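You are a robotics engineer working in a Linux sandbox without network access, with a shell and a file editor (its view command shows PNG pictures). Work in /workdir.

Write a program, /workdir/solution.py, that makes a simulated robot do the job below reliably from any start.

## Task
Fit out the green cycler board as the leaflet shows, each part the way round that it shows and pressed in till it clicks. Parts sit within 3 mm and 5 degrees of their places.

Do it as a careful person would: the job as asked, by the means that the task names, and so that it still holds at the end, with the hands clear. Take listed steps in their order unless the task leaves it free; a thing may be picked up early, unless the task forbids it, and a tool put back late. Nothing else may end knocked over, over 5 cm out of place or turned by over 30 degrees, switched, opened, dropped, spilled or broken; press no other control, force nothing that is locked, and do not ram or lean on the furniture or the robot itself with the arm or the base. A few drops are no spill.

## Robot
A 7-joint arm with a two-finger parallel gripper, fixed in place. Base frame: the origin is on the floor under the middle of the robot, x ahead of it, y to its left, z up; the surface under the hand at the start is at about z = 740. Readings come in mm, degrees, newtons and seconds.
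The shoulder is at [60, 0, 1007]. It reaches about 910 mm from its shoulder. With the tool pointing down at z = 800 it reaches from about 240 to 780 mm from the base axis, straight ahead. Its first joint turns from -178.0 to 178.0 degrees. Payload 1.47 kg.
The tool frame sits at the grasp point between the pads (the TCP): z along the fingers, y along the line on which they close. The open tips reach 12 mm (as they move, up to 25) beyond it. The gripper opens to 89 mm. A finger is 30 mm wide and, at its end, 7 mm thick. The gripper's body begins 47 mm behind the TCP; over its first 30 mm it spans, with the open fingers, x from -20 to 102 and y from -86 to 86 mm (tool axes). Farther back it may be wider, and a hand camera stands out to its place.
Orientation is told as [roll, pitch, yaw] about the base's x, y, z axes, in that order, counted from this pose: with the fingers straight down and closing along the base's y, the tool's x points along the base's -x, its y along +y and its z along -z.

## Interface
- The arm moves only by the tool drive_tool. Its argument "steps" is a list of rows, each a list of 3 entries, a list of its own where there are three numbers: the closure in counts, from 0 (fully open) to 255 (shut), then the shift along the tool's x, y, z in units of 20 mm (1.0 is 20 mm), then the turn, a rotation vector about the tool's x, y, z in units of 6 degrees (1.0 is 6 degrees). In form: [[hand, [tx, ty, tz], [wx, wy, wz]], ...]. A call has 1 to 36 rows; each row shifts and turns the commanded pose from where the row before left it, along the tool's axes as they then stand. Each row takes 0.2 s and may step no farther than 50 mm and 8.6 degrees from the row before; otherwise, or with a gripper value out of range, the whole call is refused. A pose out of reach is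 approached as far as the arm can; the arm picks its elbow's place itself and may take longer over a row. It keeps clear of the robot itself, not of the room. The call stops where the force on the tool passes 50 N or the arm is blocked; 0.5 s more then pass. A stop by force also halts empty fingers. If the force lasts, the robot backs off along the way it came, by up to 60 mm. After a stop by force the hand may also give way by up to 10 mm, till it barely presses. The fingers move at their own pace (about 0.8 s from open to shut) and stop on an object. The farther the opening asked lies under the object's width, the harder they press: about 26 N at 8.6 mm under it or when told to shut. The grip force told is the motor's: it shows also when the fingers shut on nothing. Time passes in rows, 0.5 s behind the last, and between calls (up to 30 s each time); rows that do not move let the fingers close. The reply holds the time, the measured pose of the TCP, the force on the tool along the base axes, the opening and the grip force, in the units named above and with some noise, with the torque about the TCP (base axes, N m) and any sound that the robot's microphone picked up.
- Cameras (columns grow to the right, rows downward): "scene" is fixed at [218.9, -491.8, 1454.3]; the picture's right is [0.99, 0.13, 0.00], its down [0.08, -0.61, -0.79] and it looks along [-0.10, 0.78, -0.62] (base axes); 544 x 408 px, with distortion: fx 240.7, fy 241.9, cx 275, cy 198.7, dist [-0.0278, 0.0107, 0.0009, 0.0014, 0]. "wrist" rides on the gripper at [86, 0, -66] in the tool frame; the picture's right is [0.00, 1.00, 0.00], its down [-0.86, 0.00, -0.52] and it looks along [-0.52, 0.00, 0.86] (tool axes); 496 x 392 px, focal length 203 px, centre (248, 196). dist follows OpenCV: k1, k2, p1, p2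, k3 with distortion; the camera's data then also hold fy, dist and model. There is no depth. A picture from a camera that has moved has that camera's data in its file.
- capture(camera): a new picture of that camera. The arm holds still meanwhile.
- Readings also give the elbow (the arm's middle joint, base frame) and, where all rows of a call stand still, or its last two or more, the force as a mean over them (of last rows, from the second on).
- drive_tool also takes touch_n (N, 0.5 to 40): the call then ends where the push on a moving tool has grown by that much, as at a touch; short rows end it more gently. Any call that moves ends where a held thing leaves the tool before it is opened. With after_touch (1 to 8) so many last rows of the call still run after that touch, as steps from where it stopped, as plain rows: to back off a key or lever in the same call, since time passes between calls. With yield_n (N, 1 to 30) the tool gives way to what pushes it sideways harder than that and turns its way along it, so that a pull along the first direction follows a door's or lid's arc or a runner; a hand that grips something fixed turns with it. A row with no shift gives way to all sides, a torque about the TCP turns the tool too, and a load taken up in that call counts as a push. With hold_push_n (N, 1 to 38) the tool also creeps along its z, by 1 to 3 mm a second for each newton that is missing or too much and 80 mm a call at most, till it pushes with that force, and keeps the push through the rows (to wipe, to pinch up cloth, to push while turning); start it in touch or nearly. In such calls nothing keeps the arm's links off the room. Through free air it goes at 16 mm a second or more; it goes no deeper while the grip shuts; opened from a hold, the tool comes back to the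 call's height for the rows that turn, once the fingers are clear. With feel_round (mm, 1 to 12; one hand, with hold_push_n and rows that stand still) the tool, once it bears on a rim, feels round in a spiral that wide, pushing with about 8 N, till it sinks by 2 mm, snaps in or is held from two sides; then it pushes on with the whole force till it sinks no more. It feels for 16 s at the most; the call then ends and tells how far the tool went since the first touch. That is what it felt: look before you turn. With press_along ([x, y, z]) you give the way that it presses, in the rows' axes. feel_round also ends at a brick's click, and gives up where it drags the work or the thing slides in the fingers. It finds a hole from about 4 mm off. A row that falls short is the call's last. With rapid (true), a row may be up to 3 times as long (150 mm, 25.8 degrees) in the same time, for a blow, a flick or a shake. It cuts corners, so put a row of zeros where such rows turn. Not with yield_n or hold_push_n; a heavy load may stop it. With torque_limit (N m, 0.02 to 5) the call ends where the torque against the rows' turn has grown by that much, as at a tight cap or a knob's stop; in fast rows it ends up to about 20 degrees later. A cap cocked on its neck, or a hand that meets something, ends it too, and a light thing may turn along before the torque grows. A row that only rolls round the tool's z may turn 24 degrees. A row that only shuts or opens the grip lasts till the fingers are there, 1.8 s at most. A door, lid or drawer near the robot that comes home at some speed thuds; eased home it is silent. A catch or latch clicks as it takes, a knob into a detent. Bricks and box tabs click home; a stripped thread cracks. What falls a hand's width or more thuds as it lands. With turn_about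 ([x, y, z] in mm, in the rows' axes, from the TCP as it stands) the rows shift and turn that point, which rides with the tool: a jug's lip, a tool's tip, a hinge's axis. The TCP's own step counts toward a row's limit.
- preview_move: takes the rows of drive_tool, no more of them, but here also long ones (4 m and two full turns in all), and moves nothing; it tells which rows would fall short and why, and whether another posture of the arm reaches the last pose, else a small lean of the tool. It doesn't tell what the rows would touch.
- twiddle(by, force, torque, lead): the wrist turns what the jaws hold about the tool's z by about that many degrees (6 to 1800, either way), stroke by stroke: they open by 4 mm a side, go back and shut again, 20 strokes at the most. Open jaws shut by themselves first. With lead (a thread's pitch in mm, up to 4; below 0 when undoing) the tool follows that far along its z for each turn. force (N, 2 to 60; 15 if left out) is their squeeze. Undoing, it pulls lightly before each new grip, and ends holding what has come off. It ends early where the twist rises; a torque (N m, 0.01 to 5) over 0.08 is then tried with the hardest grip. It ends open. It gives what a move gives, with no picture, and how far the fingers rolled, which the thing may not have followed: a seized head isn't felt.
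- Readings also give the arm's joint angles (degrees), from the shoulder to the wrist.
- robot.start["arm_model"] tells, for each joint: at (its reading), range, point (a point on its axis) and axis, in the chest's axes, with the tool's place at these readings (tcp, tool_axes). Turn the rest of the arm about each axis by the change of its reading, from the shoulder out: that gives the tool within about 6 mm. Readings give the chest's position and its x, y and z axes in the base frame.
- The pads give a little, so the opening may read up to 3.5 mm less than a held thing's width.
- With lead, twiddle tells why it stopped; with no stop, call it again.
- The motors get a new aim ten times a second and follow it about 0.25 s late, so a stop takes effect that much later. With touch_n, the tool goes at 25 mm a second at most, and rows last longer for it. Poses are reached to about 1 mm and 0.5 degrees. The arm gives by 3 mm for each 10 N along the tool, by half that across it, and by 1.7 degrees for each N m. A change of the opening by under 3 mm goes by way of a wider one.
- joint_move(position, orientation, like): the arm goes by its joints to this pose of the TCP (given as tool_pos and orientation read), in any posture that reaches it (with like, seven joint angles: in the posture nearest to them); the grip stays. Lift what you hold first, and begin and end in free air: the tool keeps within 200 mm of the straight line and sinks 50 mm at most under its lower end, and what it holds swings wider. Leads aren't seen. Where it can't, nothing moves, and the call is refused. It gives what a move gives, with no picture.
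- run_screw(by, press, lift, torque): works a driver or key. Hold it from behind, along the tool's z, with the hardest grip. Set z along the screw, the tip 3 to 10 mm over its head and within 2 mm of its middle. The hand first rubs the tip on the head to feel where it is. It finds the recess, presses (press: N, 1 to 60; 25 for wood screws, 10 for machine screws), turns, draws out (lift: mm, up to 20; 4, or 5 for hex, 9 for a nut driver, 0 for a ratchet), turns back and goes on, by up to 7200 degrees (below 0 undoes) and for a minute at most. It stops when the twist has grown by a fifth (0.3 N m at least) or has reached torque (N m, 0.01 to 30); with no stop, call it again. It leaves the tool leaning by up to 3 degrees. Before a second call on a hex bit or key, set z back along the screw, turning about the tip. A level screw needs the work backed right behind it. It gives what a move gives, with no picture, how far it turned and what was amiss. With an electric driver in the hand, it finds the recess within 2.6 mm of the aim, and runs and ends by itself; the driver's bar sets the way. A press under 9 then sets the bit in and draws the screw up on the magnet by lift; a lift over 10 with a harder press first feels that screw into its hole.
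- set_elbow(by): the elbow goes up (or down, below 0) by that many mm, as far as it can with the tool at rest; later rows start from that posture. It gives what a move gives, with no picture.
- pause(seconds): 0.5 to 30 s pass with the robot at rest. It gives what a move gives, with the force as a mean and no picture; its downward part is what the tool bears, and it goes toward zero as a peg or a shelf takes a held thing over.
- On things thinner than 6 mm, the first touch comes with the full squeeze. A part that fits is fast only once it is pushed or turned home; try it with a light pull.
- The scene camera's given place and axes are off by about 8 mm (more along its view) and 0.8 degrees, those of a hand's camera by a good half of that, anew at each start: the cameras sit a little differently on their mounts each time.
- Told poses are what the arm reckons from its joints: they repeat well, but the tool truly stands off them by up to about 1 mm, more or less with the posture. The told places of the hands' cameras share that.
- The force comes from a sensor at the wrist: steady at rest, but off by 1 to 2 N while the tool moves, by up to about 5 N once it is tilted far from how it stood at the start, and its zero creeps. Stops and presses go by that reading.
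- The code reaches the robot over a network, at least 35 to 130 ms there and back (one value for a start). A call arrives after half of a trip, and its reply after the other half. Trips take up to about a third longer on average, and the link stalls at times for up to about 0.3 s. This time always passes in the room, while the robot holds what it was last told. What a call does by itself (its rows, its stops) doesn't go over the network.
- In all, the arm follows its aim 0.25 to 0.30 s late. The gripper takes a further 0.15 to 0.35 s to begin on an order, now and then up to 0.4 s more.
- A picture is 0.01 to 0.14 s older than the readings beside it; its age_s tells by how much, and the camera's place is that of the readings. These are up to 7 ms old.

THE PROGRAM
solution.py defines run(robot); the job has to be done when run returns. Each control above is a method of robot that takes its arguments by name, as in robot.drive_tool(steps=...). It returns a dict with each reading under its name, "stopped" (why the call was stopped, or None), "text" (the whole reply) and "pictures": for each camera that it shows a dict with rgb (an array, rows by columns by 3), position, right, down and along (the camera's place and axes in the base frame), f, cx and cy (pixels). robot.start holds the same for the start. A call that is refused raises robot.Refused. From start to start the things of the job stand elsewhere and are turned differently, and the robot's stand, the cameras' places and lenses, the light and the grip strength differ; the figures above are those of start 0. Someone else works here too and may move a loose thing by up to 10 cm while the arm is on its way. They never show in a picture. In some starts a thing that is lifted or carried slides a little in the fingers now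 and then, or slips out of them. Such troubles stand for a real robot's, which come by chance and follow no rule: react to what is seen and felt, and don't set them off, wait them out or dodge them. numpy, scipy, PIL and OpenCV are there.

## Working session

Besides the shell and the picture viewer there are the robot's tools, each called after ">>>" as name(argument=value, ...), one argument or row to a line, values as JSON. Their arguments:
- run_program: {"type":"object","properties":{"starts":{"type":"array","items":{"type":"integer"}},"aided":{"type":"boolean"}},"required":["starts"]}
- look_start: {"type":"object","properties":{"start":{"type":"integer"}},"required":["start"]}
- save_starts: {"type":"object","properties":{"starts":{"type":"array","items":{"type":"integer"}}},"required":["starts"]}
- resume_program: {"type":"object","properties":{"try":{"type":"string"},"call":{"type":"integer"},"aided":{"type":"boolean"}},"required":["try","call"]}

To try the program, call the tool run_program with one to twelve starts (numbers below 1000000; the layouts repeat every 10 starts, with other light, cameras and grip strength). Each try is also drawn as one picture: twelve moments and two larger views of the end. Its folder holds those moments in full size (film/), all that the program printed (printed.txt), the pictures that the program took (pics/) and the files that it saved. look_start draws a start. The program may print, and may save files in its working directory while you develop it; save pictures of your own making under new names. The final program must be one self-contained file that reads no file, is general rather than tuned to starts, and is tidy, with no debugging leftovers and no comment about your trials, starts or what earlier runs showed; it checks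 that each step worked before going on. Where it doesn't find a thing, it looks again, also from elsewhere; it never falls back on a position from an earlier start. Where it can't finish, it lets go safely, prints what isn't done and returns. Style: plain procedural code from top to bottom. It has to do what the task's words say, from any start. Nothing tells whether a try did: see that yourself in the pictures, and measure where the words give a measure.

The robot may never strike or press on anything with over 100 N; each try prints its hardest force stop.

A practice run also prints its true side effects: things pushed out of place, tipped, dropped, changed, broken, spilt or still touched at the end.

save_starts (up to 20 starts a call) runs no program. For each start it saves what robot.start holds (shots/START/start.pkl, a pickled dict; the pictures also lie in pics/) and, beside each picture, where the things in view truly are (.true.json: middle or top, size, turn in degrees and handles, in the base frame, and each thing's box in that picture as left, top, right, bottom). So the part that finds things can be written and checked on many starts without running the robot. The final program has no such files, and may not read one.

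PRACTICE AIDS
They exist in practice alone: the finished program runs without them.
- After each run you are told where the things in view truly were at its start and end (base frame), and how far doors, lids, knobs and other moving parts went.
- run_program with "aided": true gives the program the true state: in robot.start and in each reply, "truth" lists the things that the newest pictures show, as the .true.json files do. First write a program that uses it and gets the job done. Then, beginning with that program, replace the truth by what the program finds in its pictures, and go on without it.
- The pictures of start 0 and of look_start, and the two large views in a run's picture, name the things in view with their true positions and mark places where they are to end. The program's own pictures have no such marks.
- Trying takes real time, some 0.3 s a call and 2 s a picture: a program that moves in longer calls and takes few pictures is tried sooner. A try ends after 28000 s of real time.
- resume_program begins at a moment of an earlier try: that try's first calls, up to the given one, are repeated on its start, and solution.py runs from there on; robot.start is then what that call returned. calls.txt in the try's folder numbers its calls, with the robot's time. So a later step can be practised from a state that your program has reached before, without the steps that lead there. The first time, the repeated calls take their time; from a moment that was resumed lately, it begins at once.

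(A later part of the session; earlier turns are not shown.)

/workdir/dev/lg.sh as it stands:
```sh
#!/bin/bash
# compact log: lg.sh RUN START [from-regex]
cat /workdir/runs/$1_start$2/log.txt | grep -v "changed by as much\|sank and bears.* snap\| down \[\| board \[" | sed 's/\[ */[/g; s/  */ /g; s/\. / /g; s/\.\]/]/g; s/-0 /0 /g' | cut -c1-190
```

>>> run_program(
  starts=[0,2,4,7,8],
  aided=true,
)

```text
start 0: the program ran to its end; ended at 3706 s after 2537 calls; force stops 0; side effects: cycler fuse on the floor; picture: runs/078_start0/film.png
truly, at the start (base frame, mm): blue relay middle [356.0, 183.0, 758.0], turned -150.0 degrees; red fuse middle [298.0, 560.0, 744.0], turned 23.0 degrees; terminal block middle [413.0, 34.0, 753.0], turned -2.0 degrees; grey relay middle [234.0, 299.0, 758.0], turned 116.0 degrees; yellow fuse middle [429.0, 125.0, 747.0], turned -2.0 degrees; terminal block middle [702.0, 127.0, 751.0], turned -126.0 degrees; grey relay middle [269.0, 182.0, 758.0], turned 54.0 degrees; blue fuse middle [343.0, 646.0, 744.0], turned 179.0 degrees; terminal block middle [772.0, 214.0, 753.0], turned 15.0 degrees; blue relay middle [363.0, 563.0, 758.0], turned 97.0 degrees; green fuse middle [78.0, 477.0, 744.0], turned -49.0 degrees; terminal block middle [259.0, 251.0, 753.0], turned 84.0 degrees; converter module middle [623.0, 112.0, 760.0], turned -48.0 degrees; display module middle [371.0, 89.0, 750.0], turned 111.0 degrees; red knob middle [387.0, 237.0, 764.0], turned 146.0 degrees; white knob middle [399.0, 321.0, 764.0], turned -23.0 degrees
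truly, at the end (base frame, mm): blue relay middle [472.0, 285.0, 776.0], turned -44.0 degrees; red fuse middle [328.0, 354.0, 774.0], turned 135.0 degrees; terminal block middle [330.0, 285.0, 771.0], turned -45.0 degrees; grey relay middle [401.0, 356.0, 776.0], turned -45.0 degrees; yellow fuse middle [-679.0, -344.0, 4.0], turned -66.0 degrees; terminal block middle [401.0, 214.0, 771.0], turned -45.0 degrees; grey relay middle [436.0, 321.0, 776.0], turned -46.0 degrees; blue fuse middle [514.0, 312.0, 745.0], turned -42.0 degrees; terminal block middle [295.0, 320.0, 771.0], turned -45.0 degrees; blue relay middle [366.0, 391.0, 776.0], turned -45.0 degrees; green fuse middle [434.0, 247.0, 774.0], turned 135.0 degrees; terminal block middle [366.0, 250.0, 771.0], turned -45.0 degrees; converter module middle [530.0, 230.0, 768.0], turned -45.0 degrees; display module middle [526.0, -2.0, 785.0], turned 141.0 degrees; red knob middle [441.0, 177.0, 772.0], turned -83.0 degrees; white knob middle [477.0, 141.0, 772.0], turned 26.0 degrees
Not done: the yellow fuse at x = -75, y = -8 mm on the board.
Not done: the blue fuse at x = -25, y = -8 mm on the board.
Not done: the display at x = 105, y = -6 mm on the board.

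start 2: the program ran to its end; ended at 3208 s after 2083 calls; force stops 0; side effects: cycler terminal on the floor; picture: runs/078_start2/film.png
truly, at the start (base frame, mm): blue relay middle [430.0, 118.0, 758.0], turned -175.0 degrees; red fuse middle [216.0, 311.0, 744.0], turned -93.0 degrees; terminal block middle [514.0, 40.0, 753.0], turned 15.0 degrees; grey relay middle [299.0, 251.0, 758.0], turned -131.0 degrees; yellow fuse middle [169.0, 339.0, 744.0], turned -37.0 degrees; terminal block middle [484.0, 70.0, 753.0], turned -7.0 degrees; grey relay middle [337.0, 362.0, 758.0], turned 130.0 degrees; blue fuse middle [387.0, 584.0, 744.0], turned 129.0 degrees; terminal block middle [718.0, -35.0, 753.0], turned -82.0 degrees; blue relay middle [153.0, 479.0, 758.0], turned 89.0 degrees; green fuse middle [122.0, 413.0, 744.0], turned 142.0 degrees; terminal block middle [382.0, 225.0, 753.0], turned 136.0 degrees; converter module middle [699.0, 144.0, 760.0], turned -45.0 degrees; display module middle [606.0, 147.0, 752.0], turned 52.0 degrees; red knob middle [533.0, 175.0, 764.0], turned -107.0 degrees; white knob middle [499.0, 276.0, 764.0], turned -49.0 degrees
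truly, at the end (base frame, mm): blue relay middle [542.0, 285.0, 776.0], turned -45.0 degrees; red fuse middle [399.0, 353.0, 774.0], turned 135.0 degrees; terminal block middle [401.0, 285.0, 771.0], turned -45.0 degrees; grey relay middle [472.0, 356.0, 776.0], turned -45.0 degrees; yellow fuse middle [434.0, 318.0, 774.0], turned 135.0 degrees; terminal block middle [366.0, 320.0, 771.0], turned -46.0 degrees; grey relay middle [507.0, 320.0, 776.0], turned -46.0 degrees; blue fuse middle [470.0, 283.0, 774.0], turned 135.0 degrees; terminal block middle [436.0, 250.0, 771.0], turned -45.0 degrees; blue relay middle [436.0, 391.0, 776.0], turned -45.0 degrees; green fuse middle [505.0, 247.0, 774.0], turned 135.0 degrees; converter module middle [600.0, 230.0, 768.0], turned -45.0 degrees; display module middle [563.0, 192.0, 768.0], turned -45.0 degrees; red knob middle [512.0, 177.0, 772.0], turned 138.0 degrees; white knob middle [547.0, 141.0, 772.0], turned -31.0 degrees; heat sink middle [600.0, 230.0, 782.0], turned 135.0 degrees
Not done: the terminal block at x = 25, y = -55 mm on the board.

start 4: the program ran to its end; ended at 3196 s after 2088 calls; force stops 1, the hardest at 50 N; side effects: none; picture: runs/078_start4/film.png
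truly, at the start (base frame, mm): blue relay middle [84.0, 486.0, 758.0], turned -132.0 degrees; red fuse middle [421.0, 104.0, 744.0], turned 123.0 degrees; terminal block middle [463.0, 68.0, 753.0], turned -94.0 degrees; grey relay middle [226.0, 564.0, 758.0], turned 173.0 degrees; yellow fuse middle [267.0, 286.0, 744.0], turned -83.0 degrees; terminal block middle [586.0, 112.0, 753.0], turned -159.0 degrees; grey relay middle [314.0, 210.0, 758.0], turned 41.0 degrees; blue fuse middle [256.0, 215.0, 744.0], turned -149.0 degrees; terminal block middle [620.0, 145.0, 751.0], turned 153.0 degrees; blue relay middle [378.0, 612.0, 758.0], turned -142.0 degrees; green fuse middle [303.0, 336.0, 746.0], turned -135.0 degrees; terminal block middle [364.0, 157.0, 753.0], turned -20.0 degrees; converter module middle [810.0, 195.0, 750.0], turned 42.0 degrees; display module middle [634.0, -117.0, 749.0], turned 50.0 degrees; red knob middle [597.0, 65.0, 765.0], turned -120.0 degrees; white knob middle [469.0, 238.0, 764.0], turned -113.0 degrees
truly, at the end (base frame, mm): blue relay middle [400.0, 355.0, 776.0], turned -45.0 degrees; red fuse middle [363.0, 318.0, 774.0], turned -45.0 degrees; terminal block middle [401.0, 214.0, 771.0], turned -45.0 degrees; grey relay middle [472.0, 285.0, 776.0], turned -44.0 degrees; yellow fuse middle [399.0, 283.0, 774.0], turned 135.0 degrees; terminal block middle [330.0, 285.0, 771.0], turned -45.0 degrees; grey relay middle [436.0, 320.0, 776.0], turned -45.0 degrees; blue fuse middle [434.0, 247.0, 774.0], turned 135.0 degrees; terminal block middle [436.0, 179.0, 771.0], turned -45.0 degrees; blue relay middle [507.0, 250.0, 776.0], turned -45.0 degrees; green fuse middle [470.0, 212.0, 774.0], turned -45.0 degrees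; terminal block middle [366.0, 250.0, 771.0], turned -45.0 degrees; converter module middle [565.0, 194.0, 768.0], turned -45.0 degrees; display module middle [528.0, 157.0, 768.0], turned -46.0 degrees; red knob middle [477.0, 141.0, 772.0], turned 152.0 degrees; white knob middle [512.0, 106.0, 772.0], turned -152.0 degrees

start 7: the program ran to its end; ended at 2225 s after 1524 calls; force stops 0; side effects: none; picture: runs/078_start7/film.png
truly, at the start (base frame, mm): blue relay middle [359.0, 387.0, 756.0], turned 44.0 degrees; red fuse middle [68.0, 385.0, 744.0], turned -43.0 degrees; terminal block middle [591.0, 113.0, 755.0], turned 134.0 degrees; grey relay middle [110.0, 354.0, 758.0], turned -42.0 degrees; yellow fuse middle [271.0, 215.0, 744.0], turned -33.0 degrees; terminal block middle [359.0, 152.0, 751.0], turned -94.0 degrees; grey relay middle [461.0, 608.0, 758.0], turned 143.0 degrees; blue fuse middle [310.0, 244.0, 747.0], turned 34.0 degrees; terminal block middle [757.0, 123.0, 753.0], turned -135.0 degrees; blue relay middle [128.0, 459.0, 758.0], turned 147.0 degrees; green fuse middle [137.0, 319.0, 744.0], turned 52.0 degrees; terminal block middle [462.0, -13.0, 753.0], turned 28.0 degrees; converter module middle [443.0, 64.0, 750.0], turned -21.0 degrees; display module middle [800.0, 148.0, 750.0], turned -26.0 degrees; red knob middle [528.0, -13.0, 765.0], turned -144.0 degrees; white knob middle [761.0, 49.0, 765.0], turned 160.0 degrees
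truly, at the end (base frame, mm): blue relay middle [507.0, 250.0, 776.0], turned -46.0 degrees; red fuse middle [363.0, 318.0, 774.0], turned 135.0 degrees; terminal block middle [401.0, 214.0, 771.0], turned -45.0 degrees; grey relay middle [436.0, 320.0, 776.0], turned -45.0 degrees; yellow fuse middle [399.0, 283.0, 774.0], turned 135.0 degrees; terminal block middle [366.0, 250.0, 771.0], turned -45.0 degrees; grey relay middle [471.0, 285.0, 776.0], turned -45.0 degrees; blue fuse middle [434.0, 248.0, 774.0], turned 135.0 degrees; terminal block middle [436.0, 179.0, 771.0], turned -45.0 degrees; blue relay middle [401.0, 355.0, 776.0], turned -45.0 degrees; green fuse middle [470.0, 212.0, 774.0], turned 135.0 degrees; terminal block middle [330.0, 285.0, 771.0], turned -45.0 degrees; converter module middle [565.0, 194.0, 768.0], turned -45.0 degrees; display module middle [527.0, 157.0, 769.0], turned -45.0 degrees; red knob middle [477.0, 141.0, 772.0], turned 53.0 degrees; white knob middle [512.0, 106.0, 772.0], turned 152.0 degrees

start 8: the program ran to its end; ended at 3365 s after 2286 calls; force stops 2, the hardest at 50 N; side effects: none; picture: runs/078_start8/film.png
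truly, at the start (base frame, mm): blue relay middle [412.0, 619.0, 758.0], turned 93.0 degrees; red fuse middle [330.0, 271.0, 744.0], turned 174.0 degrees; terminal block middle [894.0, 145.0, 753.0], turned 88.0 degrees; grey relay middle [414.0, 445.0, 758.0], turned -131.0 degrees; yellow fuse middle [353.0, 219.0, 744.0], turned -52.0 degrees; terminal block middle [565.0, -48.0, 753.0], turned 59.0 degrees; grey relay middle [370.0, 400.0, 758.0], turned -125.0 degrees; blue fuse middle [190.0, 328.0, 744.0], turned 48.0 degrees; terminal block middle [780.0, 24.0, 753.0], turned -126.0 degrees; blue relay middle [194.0, 507.0, 758.0], turned 18.0 degrees; terminal block middle [624.0, -104.0, 753.0], turned 86.0 degrees; converter module middle [519.0, 86.0, 750.0], turned -139.0 degrees; display module middle [777.0, 152.0, 755.0], turned 31.0 degrees; red knob middle [650.0, 220.0, 764.0], turned 112.0 degrees; white knob middle [450.0, 66.0, 748.0], turned 81.0 degrees; heat sink middle [758.0, 85.0, 761.0], turned -45.0 degrees
truly, at the end (base frame, mm): blue relay middle [542.0, 285.0, 776.0], turned -46.0 degrees; red fuse middle [399.0, 354.0, 774.0], turned 135.0 degrees; terminal block middle [472.0, 214.0, 771.0], turned -45.0 degrees; grey relay middle [472.0, 356.0, 776.0], turned -45.0 degrees; yellow fuse middle [434.0, 318.0, 774.0], turned -45.0 degrees; terminal block middle [401.0, 285.0, 771.0], turned -45.0 degrees; grey relay middle [507.0, 320.0, 776.0], turned -45.0 degrees; blue fuse middle [470.0, 283.0, 774.0], turned -45.0 degrees; terminal block middle [436.0, 250.0, 771.0], turned -45.0 degrees; blue relay middle [436.0, 391.0, 776.0], turned -45.0 degrees; green fuse middle [505.0, 247.0, 774.0], turned 135.0 degrees; terminal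 block middle [366.0, 320.0, 771.0], turned -45.0 degrees; converter module middle [600.0, 230.0, 768.0], turned -45.0 degrees; display module middle [563.0, 192.0, 768.0], turned -45.0 degrees; red knob middle [512.0, 177.0, 772.0], turned 117.0 degrees; heat sink middle [600.0, 230.0, 782.0], turned -45.0 degrees
Not done: the white knob at x = 130, y = -53 mm on the board.
```

```bash
cd /workdir && cp dev/final_v073.py solution.py; for s in 0 2 4 7 8; do echo "== $s"; dev/lg.sh 078 $s | awk '/DROP/{printf "%s\n", $0; d=1; next} d&&/(plan|pinch|step)/{print "      -> " $0; d=0}' | cut -c1-120; done
```

```text
== 0
 179 #21 DROP white knob [-239 42 76] t0 y-126
      ->  218 #27 plan blue relay 0.6 seat [15 -109 10] t1 y-105 tilt 1.0 0.0 [37 37] carry 0.3 press 0.6
 244 #28 DROP blue relay [-90 21 91] t0 y-20
      ->  268 #31 plan blue relay 9.4 rest [-100 16 35] t90 y88 tilt 35.0 0.0 [37 37] carry 1.2 press 16.4
 424 #45 DROP grey relay [-52 -136 92] t1 y83
      ->  450 #48 plan grey relay 0.7 seat [-153 -112 10] t1 y161 tilt 1.0 0.0 [37 37] carry 0.4 press 0.7
 722 #67 DROP red fuse [-501 38 164] t20 y70
      ->  750 #70 plan red fuse 12.4 rest [-476 -77 8] t89 y-169 tilt 14.0 0.0 [39 39] carry 1.2 press 3.7
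 892 #80 DROP yellow fuse [294 -200 79] t47 y63
      -> 1115 #117 ==== step 6 blue fuse
1184 #121 DROP blue fuse [-79 39 96] t14 y-87
      -> 1208 #124 pinch blue fuse [24 87 14] t98 y7 8.6 w9 tilt 45
1764 #183 DROP terminal block [-88 -56 85] t0 y5
      -> 1792 #186 plan terminal block 1.1 seat [287 209 8] t4 y61 tilt 13.0 10.0 [27 27] carry 0.5 press 1.0
1861 #190 DROP terminal block [309 73 88] t89 y-103
      -> 1891 #193 plan terminal block 7.6 rest [-89 -124 9] t92 y-64 tilt 42.0 50.0 [32 32] carry 1.4 press 5.9
2312 #225 DROP display [96 -149 86] t1 y139
      -> 2367 #232 plan display 10.3 rest [69 -180 13] t176 y139 tilt 31.0 60.0 [36 36] carry 1.0 press 5.3
2698 #280 DROP red knob [171 -46 78] t0 y-7
      -> 2756 #287 plan red knob 5.8 seat [171 -67 10] t87 y80 tilt 57.0 30.0 [30 30] carry 1.0 press 2.1
== 2
 546 #45 DROP yellow fuse [-301 -18 84] t87 y102
      ->  576 #48 plan yellow fuse 9.2 seat [-291 -18 22] t93 y-61 tilt 63.0 30.0 [39 39] carry 2.3 press 6.7
 749 #58 DROP green fuse [-330 -58 83] t89 y-106
      ->  775 #61 plan green fuse 9.2 seat [-332 -45 21] t91 y117 tilt 61.0 30.0 [39 39] carry 2.3 press 6.7
 886 #68 DROP terminal block [-53 -93 85] t1 y-125
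      ->  915 #71 plan terminal block 1.2 seat [178 -148 9] t2 y61 tilt 2.0 0.0 [27 27] carry 0.6 press 1.2
 983 #75 DROP terminal block [7 -39 88] t0 y-4
      -> 1013 #78 plan terminal block 9.6 rest [12 -42 32] t123 y-3 tilt 13.0 20.0 [32 32] carry 1.2 press 4.8
1361 #125 DROP converter [151 56 84] t0 y-0
      -> 1417 #131 plan converter 10.0 rest [206 56 30] t179 y-180 tilt 30.0 60.0 [46 46] carry 1.0 press 8.3
1546 #138 DROP heat sink [196 51 88] t19 y111
      -> 1766 #175 ==== step 14 display
2476 #229 DROP white knob [98 -36 76] t0 y73
      -> 2536 #236 pinch white knob [106 -38 25] t88 y126 1.1 w17 tilt 0
2990 #293 DROP display [141 -35 87] t33 y61
      -> 3054 #300 plan display 14.2 rest [178 -34 14] t180 y-90 tilt 10.0 10.0 [66 66] carry 0.9 press 1.6
== 4
 192 #21 DROP blue relay [-164 63 87] t0 y58
      ->  220 #24 plan blue relay 0.6 seat [-441 -88 11] t2 y-87 tilt 2.0 0.0 [37 37] carry 0.3 press 0.6
 335 #31 DROP grey relay [-275 63 119] t37 y155
      ->  360 #34 plan grey relay 0.7 seat [-83 -120 10] t2 y86 tilt 2.0 0.0 [37 37] carry 0.3 press 0.6
 718 #69 DROP red fuse [125 -64 93] t89 y132
      ->  746 #72 plan red fuse 13.3 rest [178 -123 5] t90 y161 tilt 1.0 0.0 [42 42] carry 2.5 press inf
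1052 #94 DROP yellow fuse [-107 -7 97] t9 y115
      -> 1079 #97 plan yellow fuse 15.0 rest [5 13 27] t90 y-91 tilt 28.0 0.0 [42 42] carry 3.6 press inf
1998 #161 DROP green fuse [-194 -59 91] t63 y-95
      -> 2029 #164 plan green fuse 10.8 seat [-243 -54 21] t89 y-22 tilt 49.0 40.0 [39 39] carry 2.1 press 5.9
2212 #177 DROP terminal block [-170 -60 84] t1 y-65
      -> 2238 #180 plan terminal block 1.5 seat [-171 -60 9] t1 y-71 tilt 1.0 0.0 [27 27] carry 0.7 press 1.5
2301 #184 DROP terminal block [211 36 85] t64 y52
      -> 2327 #187 plan terminal block 9.3 rest [101 -132 9] t90 y-48 tilt 2.0 0.0 [32 32] carry 0.5 press 1.0
2685 #231 DROP converter [193 29 85] t0 y58
      -> 2713 #234 plan converter 1.8 seat [197 22 16] t29 y42 tilt 29.0 0.0 [46 46] carry 0.6 press 1.2
2836 #241 DROP display [306 -65 86] t23 y69
      -> 2860 #244 plan display 1.8 seat [310 -67 22] t30 y37 tilt 30.0 0.0 [66 66] carry 0.8 press 1.4
== 7
 179 #21 DROP blue relay [-326 -26 86] t1 y138
      ->  205 #24 plan blue relay 0.6 seat [-326 -26 27] t2 y138 tilt 2.0 0.0 [37 37] carry 0.3 press 0.6
 369 #36 DROP grey relay [-247 33 86] t2 y163
      ->  394 #39 plan grey relay 8.9 rest [-228 59 30] t89 y171 tilt 11.0 10.0 [37 37] carry 0.4 press 0.7
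 605 #55 DROP red fuse [-331 -43 85] t90 y-35
      ->  632 #58 plan red fuse 11.2 seat [-333 -40 22] t95 y149 tilt 65.0 30.0 [39 39] carry 2.8 press 8.5
 755 #65 DROP yellow fuse [-167 19 96] t56 y-166
      ->  783 #68 plan yellow fuse 16.3 rest [-182 32 6] t82 y60 tilt 29.0 20.0 [43 39] carry 2.9 press 10.1
1030 #86 DROP green fuse [-297 -19 100] t79 y-88
      -> 1055 #89 plan green fuse 8.2 seat [-304 -30 21] t90 y76 tilt 60.0 30.0 [39 39] carry 2.0 press 5.4
1134 #93 DROP terminal block [17 64 105] t1 y-37
      -> 1163 #96 plan terminal block 0.8 seat [178 -172 8] t2 y75 tilt 2.0 0.0 [27 27] carry 0.4 press 0.8
1229 #100 DROP terminal block [146 11 92] t36 y150
      -> 1252 #103 plan terminal block 8.5 rest [-11 -124 11] t91 y65 tilt 9.0 10.0 [27 27] carry 0.4 press 1.0
1683 #138 DROP heat sink [352 -37 86] t26 y59
      -> 1708 #141 plan heat sink 6.2 rest [388 -75 28] t90 y79 tilt 30.0 60.0 [44 44] carry 0.7 press 5.0
1832 #149 DROP display [129 10 84] t23 y42
      -> 1895 #156 plan display 14.1 rest [181 -52 14] t179 y90 tilt 49.0 40.0 [66 66] carry 2.0 press 15.1
2148 #177 DROP white knob [292 67 88] t1 y-4
      -> 2175 #180 plan white knob 1.5 seat [292 67 17] t1 y-11 tilt 1.0 0.0 [30 30] carry 0.7 press 1.5
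== 8
 302 #30 DROP blue relay [-120 78 88] t1 y66
      ->  341 #35 plan blue relay 8.5 rest [-108 83 19] t103 y-88 tilt 17.0 30.0 [37 37] carry 0.9 press 5.9
 456 #42 DROP red fuse [-129 -98 84] t90 y-133
      ->  486 #45 plan red fuse 11.1 seat [-121 -127 5] t92 y-89 tilt 52.0 40.0 [39 39] carry 2.1 press 5.9
 599 #52 DROP yellow fuse [-82 -4 109] t10 y137
      ->  624 #55 pinch yellow fuse [-56 16 31] t90 y-95 1.1 w9 tilt 0
 780 #66 DROP blue fuse [-320 -34 81] t86 y-70
      ->  804 #69 plan blue fuse 8.8 seat [-312 -61 22] t94 y-118 tilt 64.0 30.0 [39 39] carry 2.0 press 5.4
 886 #73 DROP green fuse [-205 106 139] t11 y-143
      ->  915 #76 plan green fuse 15.6 rest [-128 98 6] t67 y-1 tilt 3.0 20.0 [39 39] carry 2.2 press 6.6
1027 #83 DROP terminal block [97 72 106] t1 y-39
      -> 1055 #86 plan terminal block 0.8 seat [359 -172 9] t2 y131 tilt 2.0 0.0 [27 27] carry 0.4 press 0.8
1154 #93 DROP terminal block [240 97 90] t16 y97
      -> 1178 #96 plan terminal block 0.8 seat [277 -175 9] t3 y105 tilt 3.0 0.0 [27 27] carry 0.4 press 0.8
1589 #137 DROP red knob [124 -19 87] t0 y169
      -> 1614 #140 plan converter 1.1 seat [149 -112 7] t0 y-94 tilt 0.0 0.0 [46 46] carry 0.6 press 1.1
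1636 #141 DROP converter [140 -44 88] t0 y-56
      -> 1661 #144 plan converter 10.4 rest [178 27 29] t177 y-117 tilt 42.0 50.0 [46 46] carry 1.5 press 30.1
2409 #230 DROP white knob [129 -80 79] t0 y-170
      -> 2552 #254 pinch white knob [-463 64 3] t94 y178 15.8 w20 tilt 0
3087 #326 DROP heat sink [172 71 88] t0 y0
      -> 3111 #329 plan heat sink 1.4 seat [193 71 15] t29 y-177 tilt 29.0 0.0 [44 44] carry 0.5 press 0.9
```

```bash
cd /workdir && dev/lg.sh 078 0 | awk '($1>850 && $1<900) || ($1>1180 && $1<1330) || ($1>2290 && $1<2680)' | cut -c1-140 | grep -v "refit.* [123] \["; echo; echo == 2; dev/lg.sh 078 2 | awk '($1>980 && $1<1330) || ($1>1540 && $1<1800)' | cut -c1-140| grep -v "refit.* [123] \["
```

```text
 852 #77 lifted [-0.6 -0.6 0 ] 29.2 [0.1 -0.1 -0.5] 0.01
 855 #77 lifted [-0.6 -0.6 0 ] 29.2 [0 0 -0.4] 0.02
 859 #78 in hand [0 0.3 0 ] c0.59 e0.63 [-3.4 0.1 3.9] c0.68 e0.63 [-5.1 -0.1 5.9] c0.70 e0.66 0.3 0 
 867 #79 track [0.2 -0.1 -0.1 0.5] c0.89 e0.83
 867 #79 plan yellow fuse 7.8 seat [256 -111 21] t90 y60 tilt 60.0 30.0 [39 39] carry 2.0 press 5.4
 874 #80 track [-0.1 0.1 -0.1 0.1] c0.65 e0.67
 892 #80 DROP yellow fuse [294 -200 79] t47 y63
 893 #80 > None thud [-0.3 0.8 0.1] 42.8
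 894 #80 > None thud [-0.5 0.9 0.1] 42.8
 898 #80 way 120 0 [-104 19 55 -33 149 92 -79]
1184 #121 DROP blue fuse [-79 39 96] t14 y-87
1185 #121 > None thud [0 0.8 0.4] 42.8
1190 #121 way 0 45 [4 23 19 -31 -6 36 112]
1194 #121 lost blue fuse [-80 39 96] t14 y-87
1208 #124 pinch blue fuse [24 87 14] t98 y7 8.6 w9 tilt 45
1217 #125 track [-0.2 -0.1 0 0.2] c0.67 e0.70
1217 #125 refit blue fuse 4 [24 87 14] t98 y7 c0.80 e0.69 lead 0.29
1225 #125 shut 14.0 9.0 [-1.1 0.5 4.1]
1228 #125 lifted [4.7 4.7 0 ] 9.4 [-0.1 0.1 0 ] 0.02
1238 #126 lost blue fuse [24 87 14] t98 y7
1258 #130 refit blue fuse 4 [36 90 4] t85 y-177 c0.83 e0.61 lead 0.01
1266 #131 refit blue fuse 5 [37 89 5] t90 y-177 c0.86 e0.63 lead 0.04
1274 #132 refit blue fuse 5 [36 89 5] t91 y3 c0.84 e0.64 lead 0.05
1283 #133 refit blue fuse 5 [36 90 4] t85 y2 c0.87 e0.63 lead 0.06
1283 #133 pinch blue fuse [36 90 4] t85 y2 None
1293 #134 refit blue fuse 5 [36 90 4] t84 y2 c0.88 e0.64 lead 0.06
1301 #135 refit blue fuse 5 [36 89 5] t92 y3 c0.88 e0.67 lead 0.05
1310 #136 refit blue fuse 5 [36 89 5] t92 y-177 c0.87 e0.67 lead 0.01
1318 #137 refit blue fuse 5 [37 89 5] t90 y4 c0.87 e0.65 lead 0.05
1318 #137 pinch blue fuse [37 89 5] t90 y4 None
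1328 #138 refit blue fuse 5 [36 90 4] t85 y2 c0.87 e0.62 lead 0.02
2294 #225 track [0.1 -0.1 -0.3 0.7] c1.77 e0.86
2294 #225 refit display 5 [92 -165 7] t1 y156 c1.25 e0.71 lead 0.47
2312 #225 DROP display [96 -149 86] t1 y139
2313 #225 > None thud [-0.5 1.2 1 ] 40.0
2318 #225 way 0 0 [-7 -25 -1 28 1 -3 -148]
2322 #225 lost display [96 -150 86] t1 y139
2341 #229 refit display 4 [69 -180 13] t178 y-41 c0.61 e0.73 lead 0.00
2350 #230 refit display 5 [70 -180 14] t179 y139 c0.60 e0.66 lead 0.00
2358 #231 refit display 5 [70 -180 14] t179 y139 c0.63 e0.63 lead 0.00
2367 #232 refit display 5 [69 -180 13] t176 y139 c0.63 e0.60 lead 0.00
2367 #232 plan display 10.3 rest [69 -180 13] t176 y139 tilt 31.0 60.0 [36 36] carry 1.0 press 5.3
2374 #233 track [0.3 -0.7 0.3 0.9] c0.52 e0.71
2374 #233 refit display 5 [70 -180 14] t179 y-41 c0.56 e0.58 lead 0.00
2381 #234 refit display 5 [70 -180 14] t180 y139 c0.59 e0.61 lead 0.00
2390 #235 refit display 5 [70 -180 14] t180 y-41 c0.59 e0.61 lead 0.00
2399 #236 refit display 5 [70 -180 14] t179 y139 c0.60 e0.60 lead 0.00
2407 #237 refit display 5 [70 -179 13] t177 y-41 c0.61 e0.58 lead 0.00
2407 #237 plan display 10.3 rest [70 -179 13] t177 y-41 tilt 30.0 60.0 [36 36] carry 1.0 press 2.2
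2414 #238 track [-0.2 -0.5 0.2 0.7] c0.53 e0.65
2433 #239 in hand [-0.1 0.2 0 ] c-0.08 e0.69 [-3.2 -0.1 4 ] c-0.03 e0.69 [5.2 0.2 7.6] c0.53 e0.52 0.3 0 
2441 #240 track [0.1 -0.4 -0.2 0.6] c-0.10 e0.65
2453 #242 lost display [269 -123 43] t89 y-72
2674 #279 ==== step 15 red knob
2674 #279 plan red knob 1.5 seat [240 -56 17] t0 y-150 tilt 0.0 0.0 [29.8 30 ] carry 0.7 press 1.5

== 2
 983 #75 DROP terminal block [7 -39 88] t0 y-4
 994 #75 lost terminal block [7 -38 88] t0 y-3
1013 #78 plan terminal block 9.6 rest [12 -42 32] t123 y-3 tilt 13.0 20.0 [32 32] carry 1.2 press 4.8
1018 #79 track [0 0.1 -0.1 0.3] c0.44 e0.38
1032 #81 plan terminal block 9.9 rest [12 -41 29] t107 y-2 tilt 7.0 10.0 [32 32] carry 1.0 press 3.0
1038 #82 track [0.3 0.1 0.3 0.1] c0.50 e0.66
1038 #82 refit terminal block 4 [12 -41 29] t106 y-2 c0.66 e0.63 lead 0.21
1061 #83 in hand [0.1 -0.1 0.1] c0.59 e0.49 [-3.8 -0.1 4 ] c0.66 e0.42 [-4.8 -0.1 3.9] c0.56 e0.66 0.3 0 
1069 #84 track [0.1 0.1 -0.1 0 ] c0.62 e0.66
1069 #84 plan terminal block 5.3 seat [-316 -32 25] t90 y90 tilt 60.0 30.0 [32 32] carry 0.9 press 2.4
1076 #85 track [-0.4 0.4 -0.2 0.4] c0.97 e0.57
1097 #86 in hand [0 -1 0] c0.78 e0.60 [-4.3 -0.9 4 ] c0.87 e0.47 [-6.5 -0.7 8 ] c0.93 e0.58 0.9 0 
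1106 #86 touch [-0.1 0.1 0.4 0.3 0 0.2] [-2.4 0.2 3.1] 0
1108 #86 pushed [-0.1 -0.3 -0.7 0.9 0 0.3] [-1.9 0.3 3.3] 1
1114 #87 standing [0 0 -0.1 0 ] c0.99 e0.64
1114 #87 ==== step 11 terminal block
1308 #121 ==== step 12 converter
1315 #122 refit converter 5 [235 57 17] t1 y0 c1.02 e0.69 lead 0.12
1325 #123 refit converter 5 [235 57 17] t0 y0 c1.01 e0.67 lead 0.10
1546 #138 DROP heat sink [196 51 88] t19 y111
1553 #138 way 73 45 [-2 4 2 -1 -17 -13 74]
1558 #138 lost heat sink [196 51 88] t19 y111
1766 #175 ==== step 14 display
1766 #175 plan display 2.5 seat [166 -7 9] t45 y97 tilt 45.0 0.0 [66 66] carry 0.9 press 1.6
1782 #176 track [-0.5 0.5 0 0.5] c-0.77 e0.15
```

```bash
cd /workdir && echo == 8; dev/lg.sh 078 8 | awk '($1>1660 && $1<2900)' | cut -c1-140 | grep -v "refit.* [123] \[\|track"; echo == 4; dev/lg.sh 078 4 | awk '($1>1050 && $1<1950)' | cut -c1-140 | grep -v "refit.* [123] \[\|track\|in hand"
```

```text
== 8
1661 #144 plan converter 10.4 rest [178 27 29] t177 y-117 tilt 42.0 50.0 [46 46] carry 1.5 press 30.1
1667 #145 refit converter 4 [178 27 29] t177 y-117 c0.82 e0.77 lead 0.09
1692 #146 in hand [0 -0.3 0 ] c-0.01 e0.81 [-2.1 0 4 ] c-0.01 e0.35 [0.1 -0.3 -0.1] c0.01 e0.83 1.0 0 
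1701 #147 plan converter 4.7 seat [-330 -35 46] t90 y-18 tilt 60.0 30.0 [46 46] carry 1.1 press 2.6
1718 #149 lost converter [-330 -35 46] t90 y-18
1925 #186 ==== step 14 display
1925 #186 plan display 3.1 seat [285 116 11] t19 y76 tilt 12.0 30.0 [36 36] carry 1.0 press 2.2
1939 #187 refit display 5 [285 116 11] t19 y76 c1.46 e0.64 lead 0.63
1959 #188 in hand [0 -0.6 0.1] c2.09 e0.85 [-4.8 -0.3 3.9] c2.16 e0.67 [-2.5 -0.6 1.6] c2.15 e0.81 0.8 0 
1967 #188 touch [0.2 0.2 5 0 0.1 -0.3] [-0.3 -1 0.7] 0
1969 #188 felt [0.6 0 -0.1 0.1 0 -0.1] [-0.5 -1.3 1.4] 1
1974 #189 standing [0 0.1 -1.3 0 ] c1.64 e0.67
1974 #189 ==== step 15 red knob
1985 #190 refit red knob 4 [132 -153 9] t86 y-71 c0.55 e0.58 lead 0.06
1994 #191 refit red knob 5 [132 -153 9] t88 y122 c0.57 e0.66 lead 0.11
1994 #191 plan red knob 25.1 rest [132 -153 9] t88 y122 tilt 62.0 30.0 [35 30] carry 3.5 press 11.5
2011 #192 shut 0.0 19.8 [-1.1 -1.2 1.9]
2021 #193 lost red knob [132 -153 9] t88 y122
2040 #197 refit red knob 4 [96 -143 9] t88 y-20 c0.67 e0.70 lead 0.06
2048 #198 refit red knob 5 [97 -142 10] t92 y-20 c0.68 e0.68 lead 0.10
2048 #198 plan red knob 19.1 rest [97 -142 10] t92 y-20 tilt 48.0 40.0 [29.8 30 ] carry 3.4 press 13.1
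2066 #199 shut 18.7 19.8 [-1.3 -1.3 1.7]
2080 #200 in hand [0.1 0 0.2] c-0.37 e0.29 [-2.3 0.1 4 ] c-0.37 e0.39 [-1.9 0 4.3] c-0.32 e0.41 0.9 0 
2089 #201 plan red knob 10.5 rest [84 -128 17] t180 y-90 tilt 30.0 60.0 [29.8 30 ] carry 1.7 press 4.2
2102 #202 shut 18.7 19.8 [-1.1 -1.2 2 ]
2115 #203 in hand [-0.1 0 -0.1] c0.74 e0.52 [-4.4 0 4 ] c0.75 e0.69 [-4.5 -0.1 4 ] c0.74 e0.71 0.5 0 
2123 #204 plan red knob 4.9 seat [-316 -27 27] t90 y120 tilt 60.0 30.0 [29.8 30 ] carry 1.1 press 2.4
2133 #204 way 120 120 [1 0 -1 0 1 0 -0]
2162 #207 plan red knob 5.5 seat [-316 -27 26] t87 y126 tilt 47.0 40.0 [30 30] carry 1.3 press 3.1
2171 #208 lost red knob [-316 -27 26] t87 y126
2194 #212 refit red knob 4 [-315 -27 26] t90 y-59 c0.92 e0.68 lead 0.05
2203 #213 refit red knob 5 [-315 -27 26] t87 y-51 c0.93 e0.68 lead 0.08
2209 #214 refit red knob 5 [-316 -27 26] t86 y-64 c0.95 e0.72 lead 0.06
2218 #215 refit red knob 5 [-316 -27 26] t87 y110 c0.95 e0.75 lead 0.07
2218 #215 plan red knob 17.0 rest [-316 -27 26] t87 y110 tilt 63.0 30.0 [29.8 30 ] carry 1.7 press 4.2
2239 #216 shut 18.7 19.8 [-0.7 -0.8 2.2]
2252 #217 in hand [0.1 0.4 0.1] c0.31 e0.53 [-2.9 0.4 4 ] c0.36 e0.66 [-2.6 0.6 3.3] c0.34 e0.85 0.7 0 
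2260 #218 plan red knob 10.5 rest [-275 -8 34] t180 y180 tilt 30.0 60.0 [30 30] carry 1.7 press 4.2
2287 #220 in hand [0 0 0] c0.70 e0.68 [-3.6 0.1 4 ] c0.74 e0.75 [-2.7 0.1 2.9] c0.73 e0.78 0.1 0 
2296 #221 plan red knob 5.2 seat [-283 -72 27] t90 y150 tilt 60.0 30.0 [29.8 30 ] carry 1.1 press 2.4
2331 #223 in hand [0.1 0 0 ] c-0.23 e0.47 [-3.6 0.1 4 ] c-0.21 e0.63 [-2.4 0 1.9] c-0.16 e0.16 0.4 0 
2337 #223 touch [-0.4 0 0 0 0.3 0.1] [-0.4 -0.5 -0.6] 1
2342 #224 standing [0 0 -0.7 0 ] c0.04 e0.78
2342 #224 ==== step 16 white knob
2342 #224 plan white knob 1.5 seat [114 -175 -0] t1 y-120 tilt 1.0 0.0 [29.8 30 ] carry 0.7 press 1.5
2372 #228 refit white knob 4 [111 -179 -0] t0 y-18 c0.88 e0.88 lead 0.09
2381 #229 refit white knob 5 [111 -179 -0] t0 y-1 c0.87 e0.86 lead 0.09
2381 #229 plan white knob 1.5 seat [111 -179 -0] t0 y-1 tilt 0.0 0.0 [30 30] carry 0.7 press 1.5
2409 #230 DROP white knob [129 -80 79] t0 y-170
2411 #230 > None thud [-0.9 -0.4 1.8] 33.1
2415 #230 way 0 0 [-6 -4 5 6 -1 -1 49]
2419 #230 lost white knob [129 -80 79] t0 y-169
2532 #251 refit white knob 4 [-464 65 8] t84 y-167 c0.63 e0.35 lead 0.06
2538 #252 refit white knob 5 [-463 65 8] t84 y-166 c0.64 e0.31 lead 0.00
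2544 #253 refit white knob 5 [-463 64 4] t95 y-1 c0.73 e0.38 lead 0.02
2552 #254 refit white knob 5 [-463 64 3] t94 y178 c0.72 e0.40 lead 0.04
2552 #254 pinch white knob [-463 64 3] t94 y178 15.8 w20 tilt 0
2591 #259 plan white knob 28.4 seat [-464 64 4] t94 y0 tilt 64.0 30.0 [30 30] carry 3.4 press 18.1
2598 #259 > stopped in row 6: F passed its limit at 50 N (the readings are from af None [-0.6 0 0.7] 30.4
2608 #260 refit white knob 4 [-464 64 4] t95 y46 c0.86 e0.41 lead 0.02
2615 #261 refit white knob 4 [-464 47 3] t83 y1 c0.84 e0.38 lead 0.00
2621 #262 refit white knob 4 [-466 46 11] t93 y-36 c0.72 e0.32 lead 0.00
2630 #263 refit white knob 4 [-464 64 4] t93 y-116 c0.80 e0.35 lead 0.03
2630 #263 pinch white knob [-464 64 4] t93 y-116 18.0 w20 tilt 0
2670 #268 lost white knob [-465 63 10] t88 y179
2717 #275 plan white knob 17.0 seat [-463 64 8] t88 y-40 tilt 58.0 30.0 [30 30] carry 2.3 press 6.2
2727 #275 > stopped in row 8: F passed its limit at 50 N (the readings are from af None [-3.3 -3.8 -2 ] 30.0
2738 #276 refit white knob 4 [-463 64 8] t89 y177 c0.71 e0.31 lead 0.04
2746 #277 refit white knob 4 [-463 64 9] t87 y-97 c0.70 e0.29 lead 0.03
2752 #278 refit white knob 4 [-463 64 9] t90 y-3 c0.71 e0.30 lead 0.01
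2752 #278 lost white knob [-463 64 9] t90 y-3
== 4
1052 #94 DROP yellow fuse [-107 -7 97] t9 y115
1059 #94 way 0 100 [-29 12 47 -11 -10 17 88]
1064 #94 lost yellow fuse [-107 -7 97] t9 y115
1066 #94 way 0 0 [23 0 -23 0 0 0 1]
1079 #97 plan yellow fuse 15.0 rest [5 13 27] t90 y-91 tilt 28.0 0.0 [42 42] carry 3.6 press inf
1084 #98 refit yellow fuse 4 [5 13 27] t90 y90 c0.71 e0.66 lead 0.43
1094 #98 shut 22.1 31.9 [-0.3 0.1 0.8]
1113 #100 pinch yellow fuse [0 15 25] t80 y86 2.9 w21 tilt 30
1134 #101 shut 31.5 21.0 [-0.1 -0.6 -0.5]
1143 #101 > the held thing left the tool None [0.2 -0.4 -0.7] 0.0
1152 #101 lost yellow fuse [18 -117 6] t83 y86
1169 #104 lost terminal block [-10 -121 9] t1 y28
1169 #104 plan yellow fuse 11.9 rest [50 -133 5] t92 y-54 tilt 2.0 0.0 [39 39] carry 1.1 press 2.4
1176 #105 refit yellow fuse 4 [50 -133 5] t90 y127 c0.87 e0.75 lead 0.35
1204 #107 plan yellow fuse 9.3 seat [-316 -27 21] t91 y120 tilt 61.0 30.0 [39 39] carry 2.3 press 6.7
1251 #109 touch [0.8 -0.5 13.9 -0.2 0.1 0 ] [0.3 -0.5 -1 ] 0
1264 #109 felt [1.5 -0.7 12.2 -0.2 0.2 0.5] [-0.1 -0.3 -0.7] 0
1274 #110 touch [0 -0.3 11.2 -0.2 0.1 0.1] [-0.4 -0.4 -0.5] 0
1287 #110 felt [1.1 -1.3 10.9 0 0.1 0.1] [-0.2 -0.5 2.2] 0
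1328 #114 plan yellow fuse 11.7 seat [-315 -26 21] t90 y120 tilt 60.0 30.0 [39 39] carry 2.3 press 6.7
1366 #116 touch [0.5 -0.4 16.3 0 0.1 0.2] [-0.1 -0.5 -0.8] 0
1379 #116 felt [0.9 -1 15.5 0 0.1 0.2] [0 -0.2 -0.7] 0
1389 #117 touch [0.3 -0.7 12.9 -0.1 0.3 0.2] [0 -0.6 -0.8] 0
1402 #117 felt [1.1 -1.3 12.8 0 0.2 0.2] [0 -0.5 2.2] 0
1406 #117 sidestep 180
1409 #117 refused 2 [145 15 -127 154 -102 -25 -96] [116 20 -58 134 -79 29 24]
1409 #117 refused 4 [145 15 -127 154 -102 -25 -96] [130 17 -92 144 -91 2 -36]
1452 #121 plan yellow fuse 14.2 seat [-314 -26 21] t91 y-60 tilt 61.0 30.0 [39 39] carry 2.3 press 6.7
1492 #123 touch [-0.3 0.2 15.1 0 0 0 ] [0 -0.3 -1 ] 0
1505 #123 felt [0.1 -0.4 13.6 0 0.1 0.6] [0.4 -0.2 -0.6] 0
1512 #124 touch [0.3 -0.3 12.9 -0.1 0.1 -0.2] [0.2 -1.1 1.6] 0
1524 #124 felt [-1.8 -3.5 7.8 -2 1.5 0.5] [0.2 -0.3 -1.1] 0
1528 #124 pushed [-1.3 -1.8 2.4 -1.1 1.3 0.6] [-1.9 -1.1 12.9] 0
1572 #128 plan yellow fuse 16.0 rest [-314 -26 21] t90 y120 tilt 1.0 0.0 [39 39] carry 0.9 press 2.2
1598 #131 plan yellow fuse 15.4 seat [-315 -26 21] t90 y120 tilt 60.0 30.0 [39 39] carry 2.0 press 5.4
1640 #133 touch [-0.3 -0.4 16.1 -0.2 0 0.1] [0 -0.1 -1.4] 0
1652 #133 felt [0.8 -0.9 14.1 -0.5 0.5 0.1] [-0.1 -0.1 -1.2] 0
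1662 #134 touch [1.1 -0.2 12.8 -0.4 0.2 0 ] [0 -0.3 0.4] 0
1684 #134 felt [5.6 -3.6 9 -1.8 1.1 0 ] [0 -0.2 -1.6] 0
1687 #134 pushed [5.7 -4 2.5 -1.4 1.3 0.2] [-0.4 -0.5 3.4] 0
1737 #139 refit yellow fuse 4 [-314 -26 21] t91 y-60 c0.92 e0.71 lead 0.36
1737 #139 plan yellow fuse 15.9 rest [-314 -26 21] t91 y-60 tilt 1.0 0.0 [39 39] carry 0.8 press 1.8
1768 #142 plan yellow fuse 15.9 rest [-315 -27 21] t90 y-60 tilt 0.0 0.0 [39 39] carry 0.8 press 1.8
1797 #145 plan yellow fuse 15.9 rest [-315 -26 21] t90 y-60 tilt 0.0 0.0 [39 39] carry 0.8 press 1.8
1825 #148 plan yellow fuse 15.9 rest [-315 -27 21] t90 y-60 tilt 1.0 0.0 [39 39] carry 0.8 press 1.8
1859 #151 plan yellow fuse 15.9 rest [-315 -27 21] t90 y-59 tilt 1.0 0.0 [39 39] carry 0.8 press 1.8
1884 #154 plan yellow fuse 12.4 seat [-315 -27 22] t91 y-60 tilt 61.0 30.0 [39 39] carry 3.2 press 9.0
1918 #156 touch [0.6 0.7 3.5 0 0.1 0.2] [0.2 0.6 -3.3] 0
1921 #156 felt [0.6 1.7 -1.6 -1.3 0.1 0.2] [0 0.7 -2 ] 1
1926 #157 standing [0.1 0 -0.6 0 ] c0.89 e0.90
1926 #157 ==== step 6 blue fuse
1926 #157 plan blue fuse 7.9 seat [-123 -159 5] t89 y-103 tilt 59.0 30.0 [39 39] carry 1.7 press 4.5
1937 #158 refit blue fuse 5 [-123 -159 5] t90 y77 c0.95 e0.68 lead 0.59
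```

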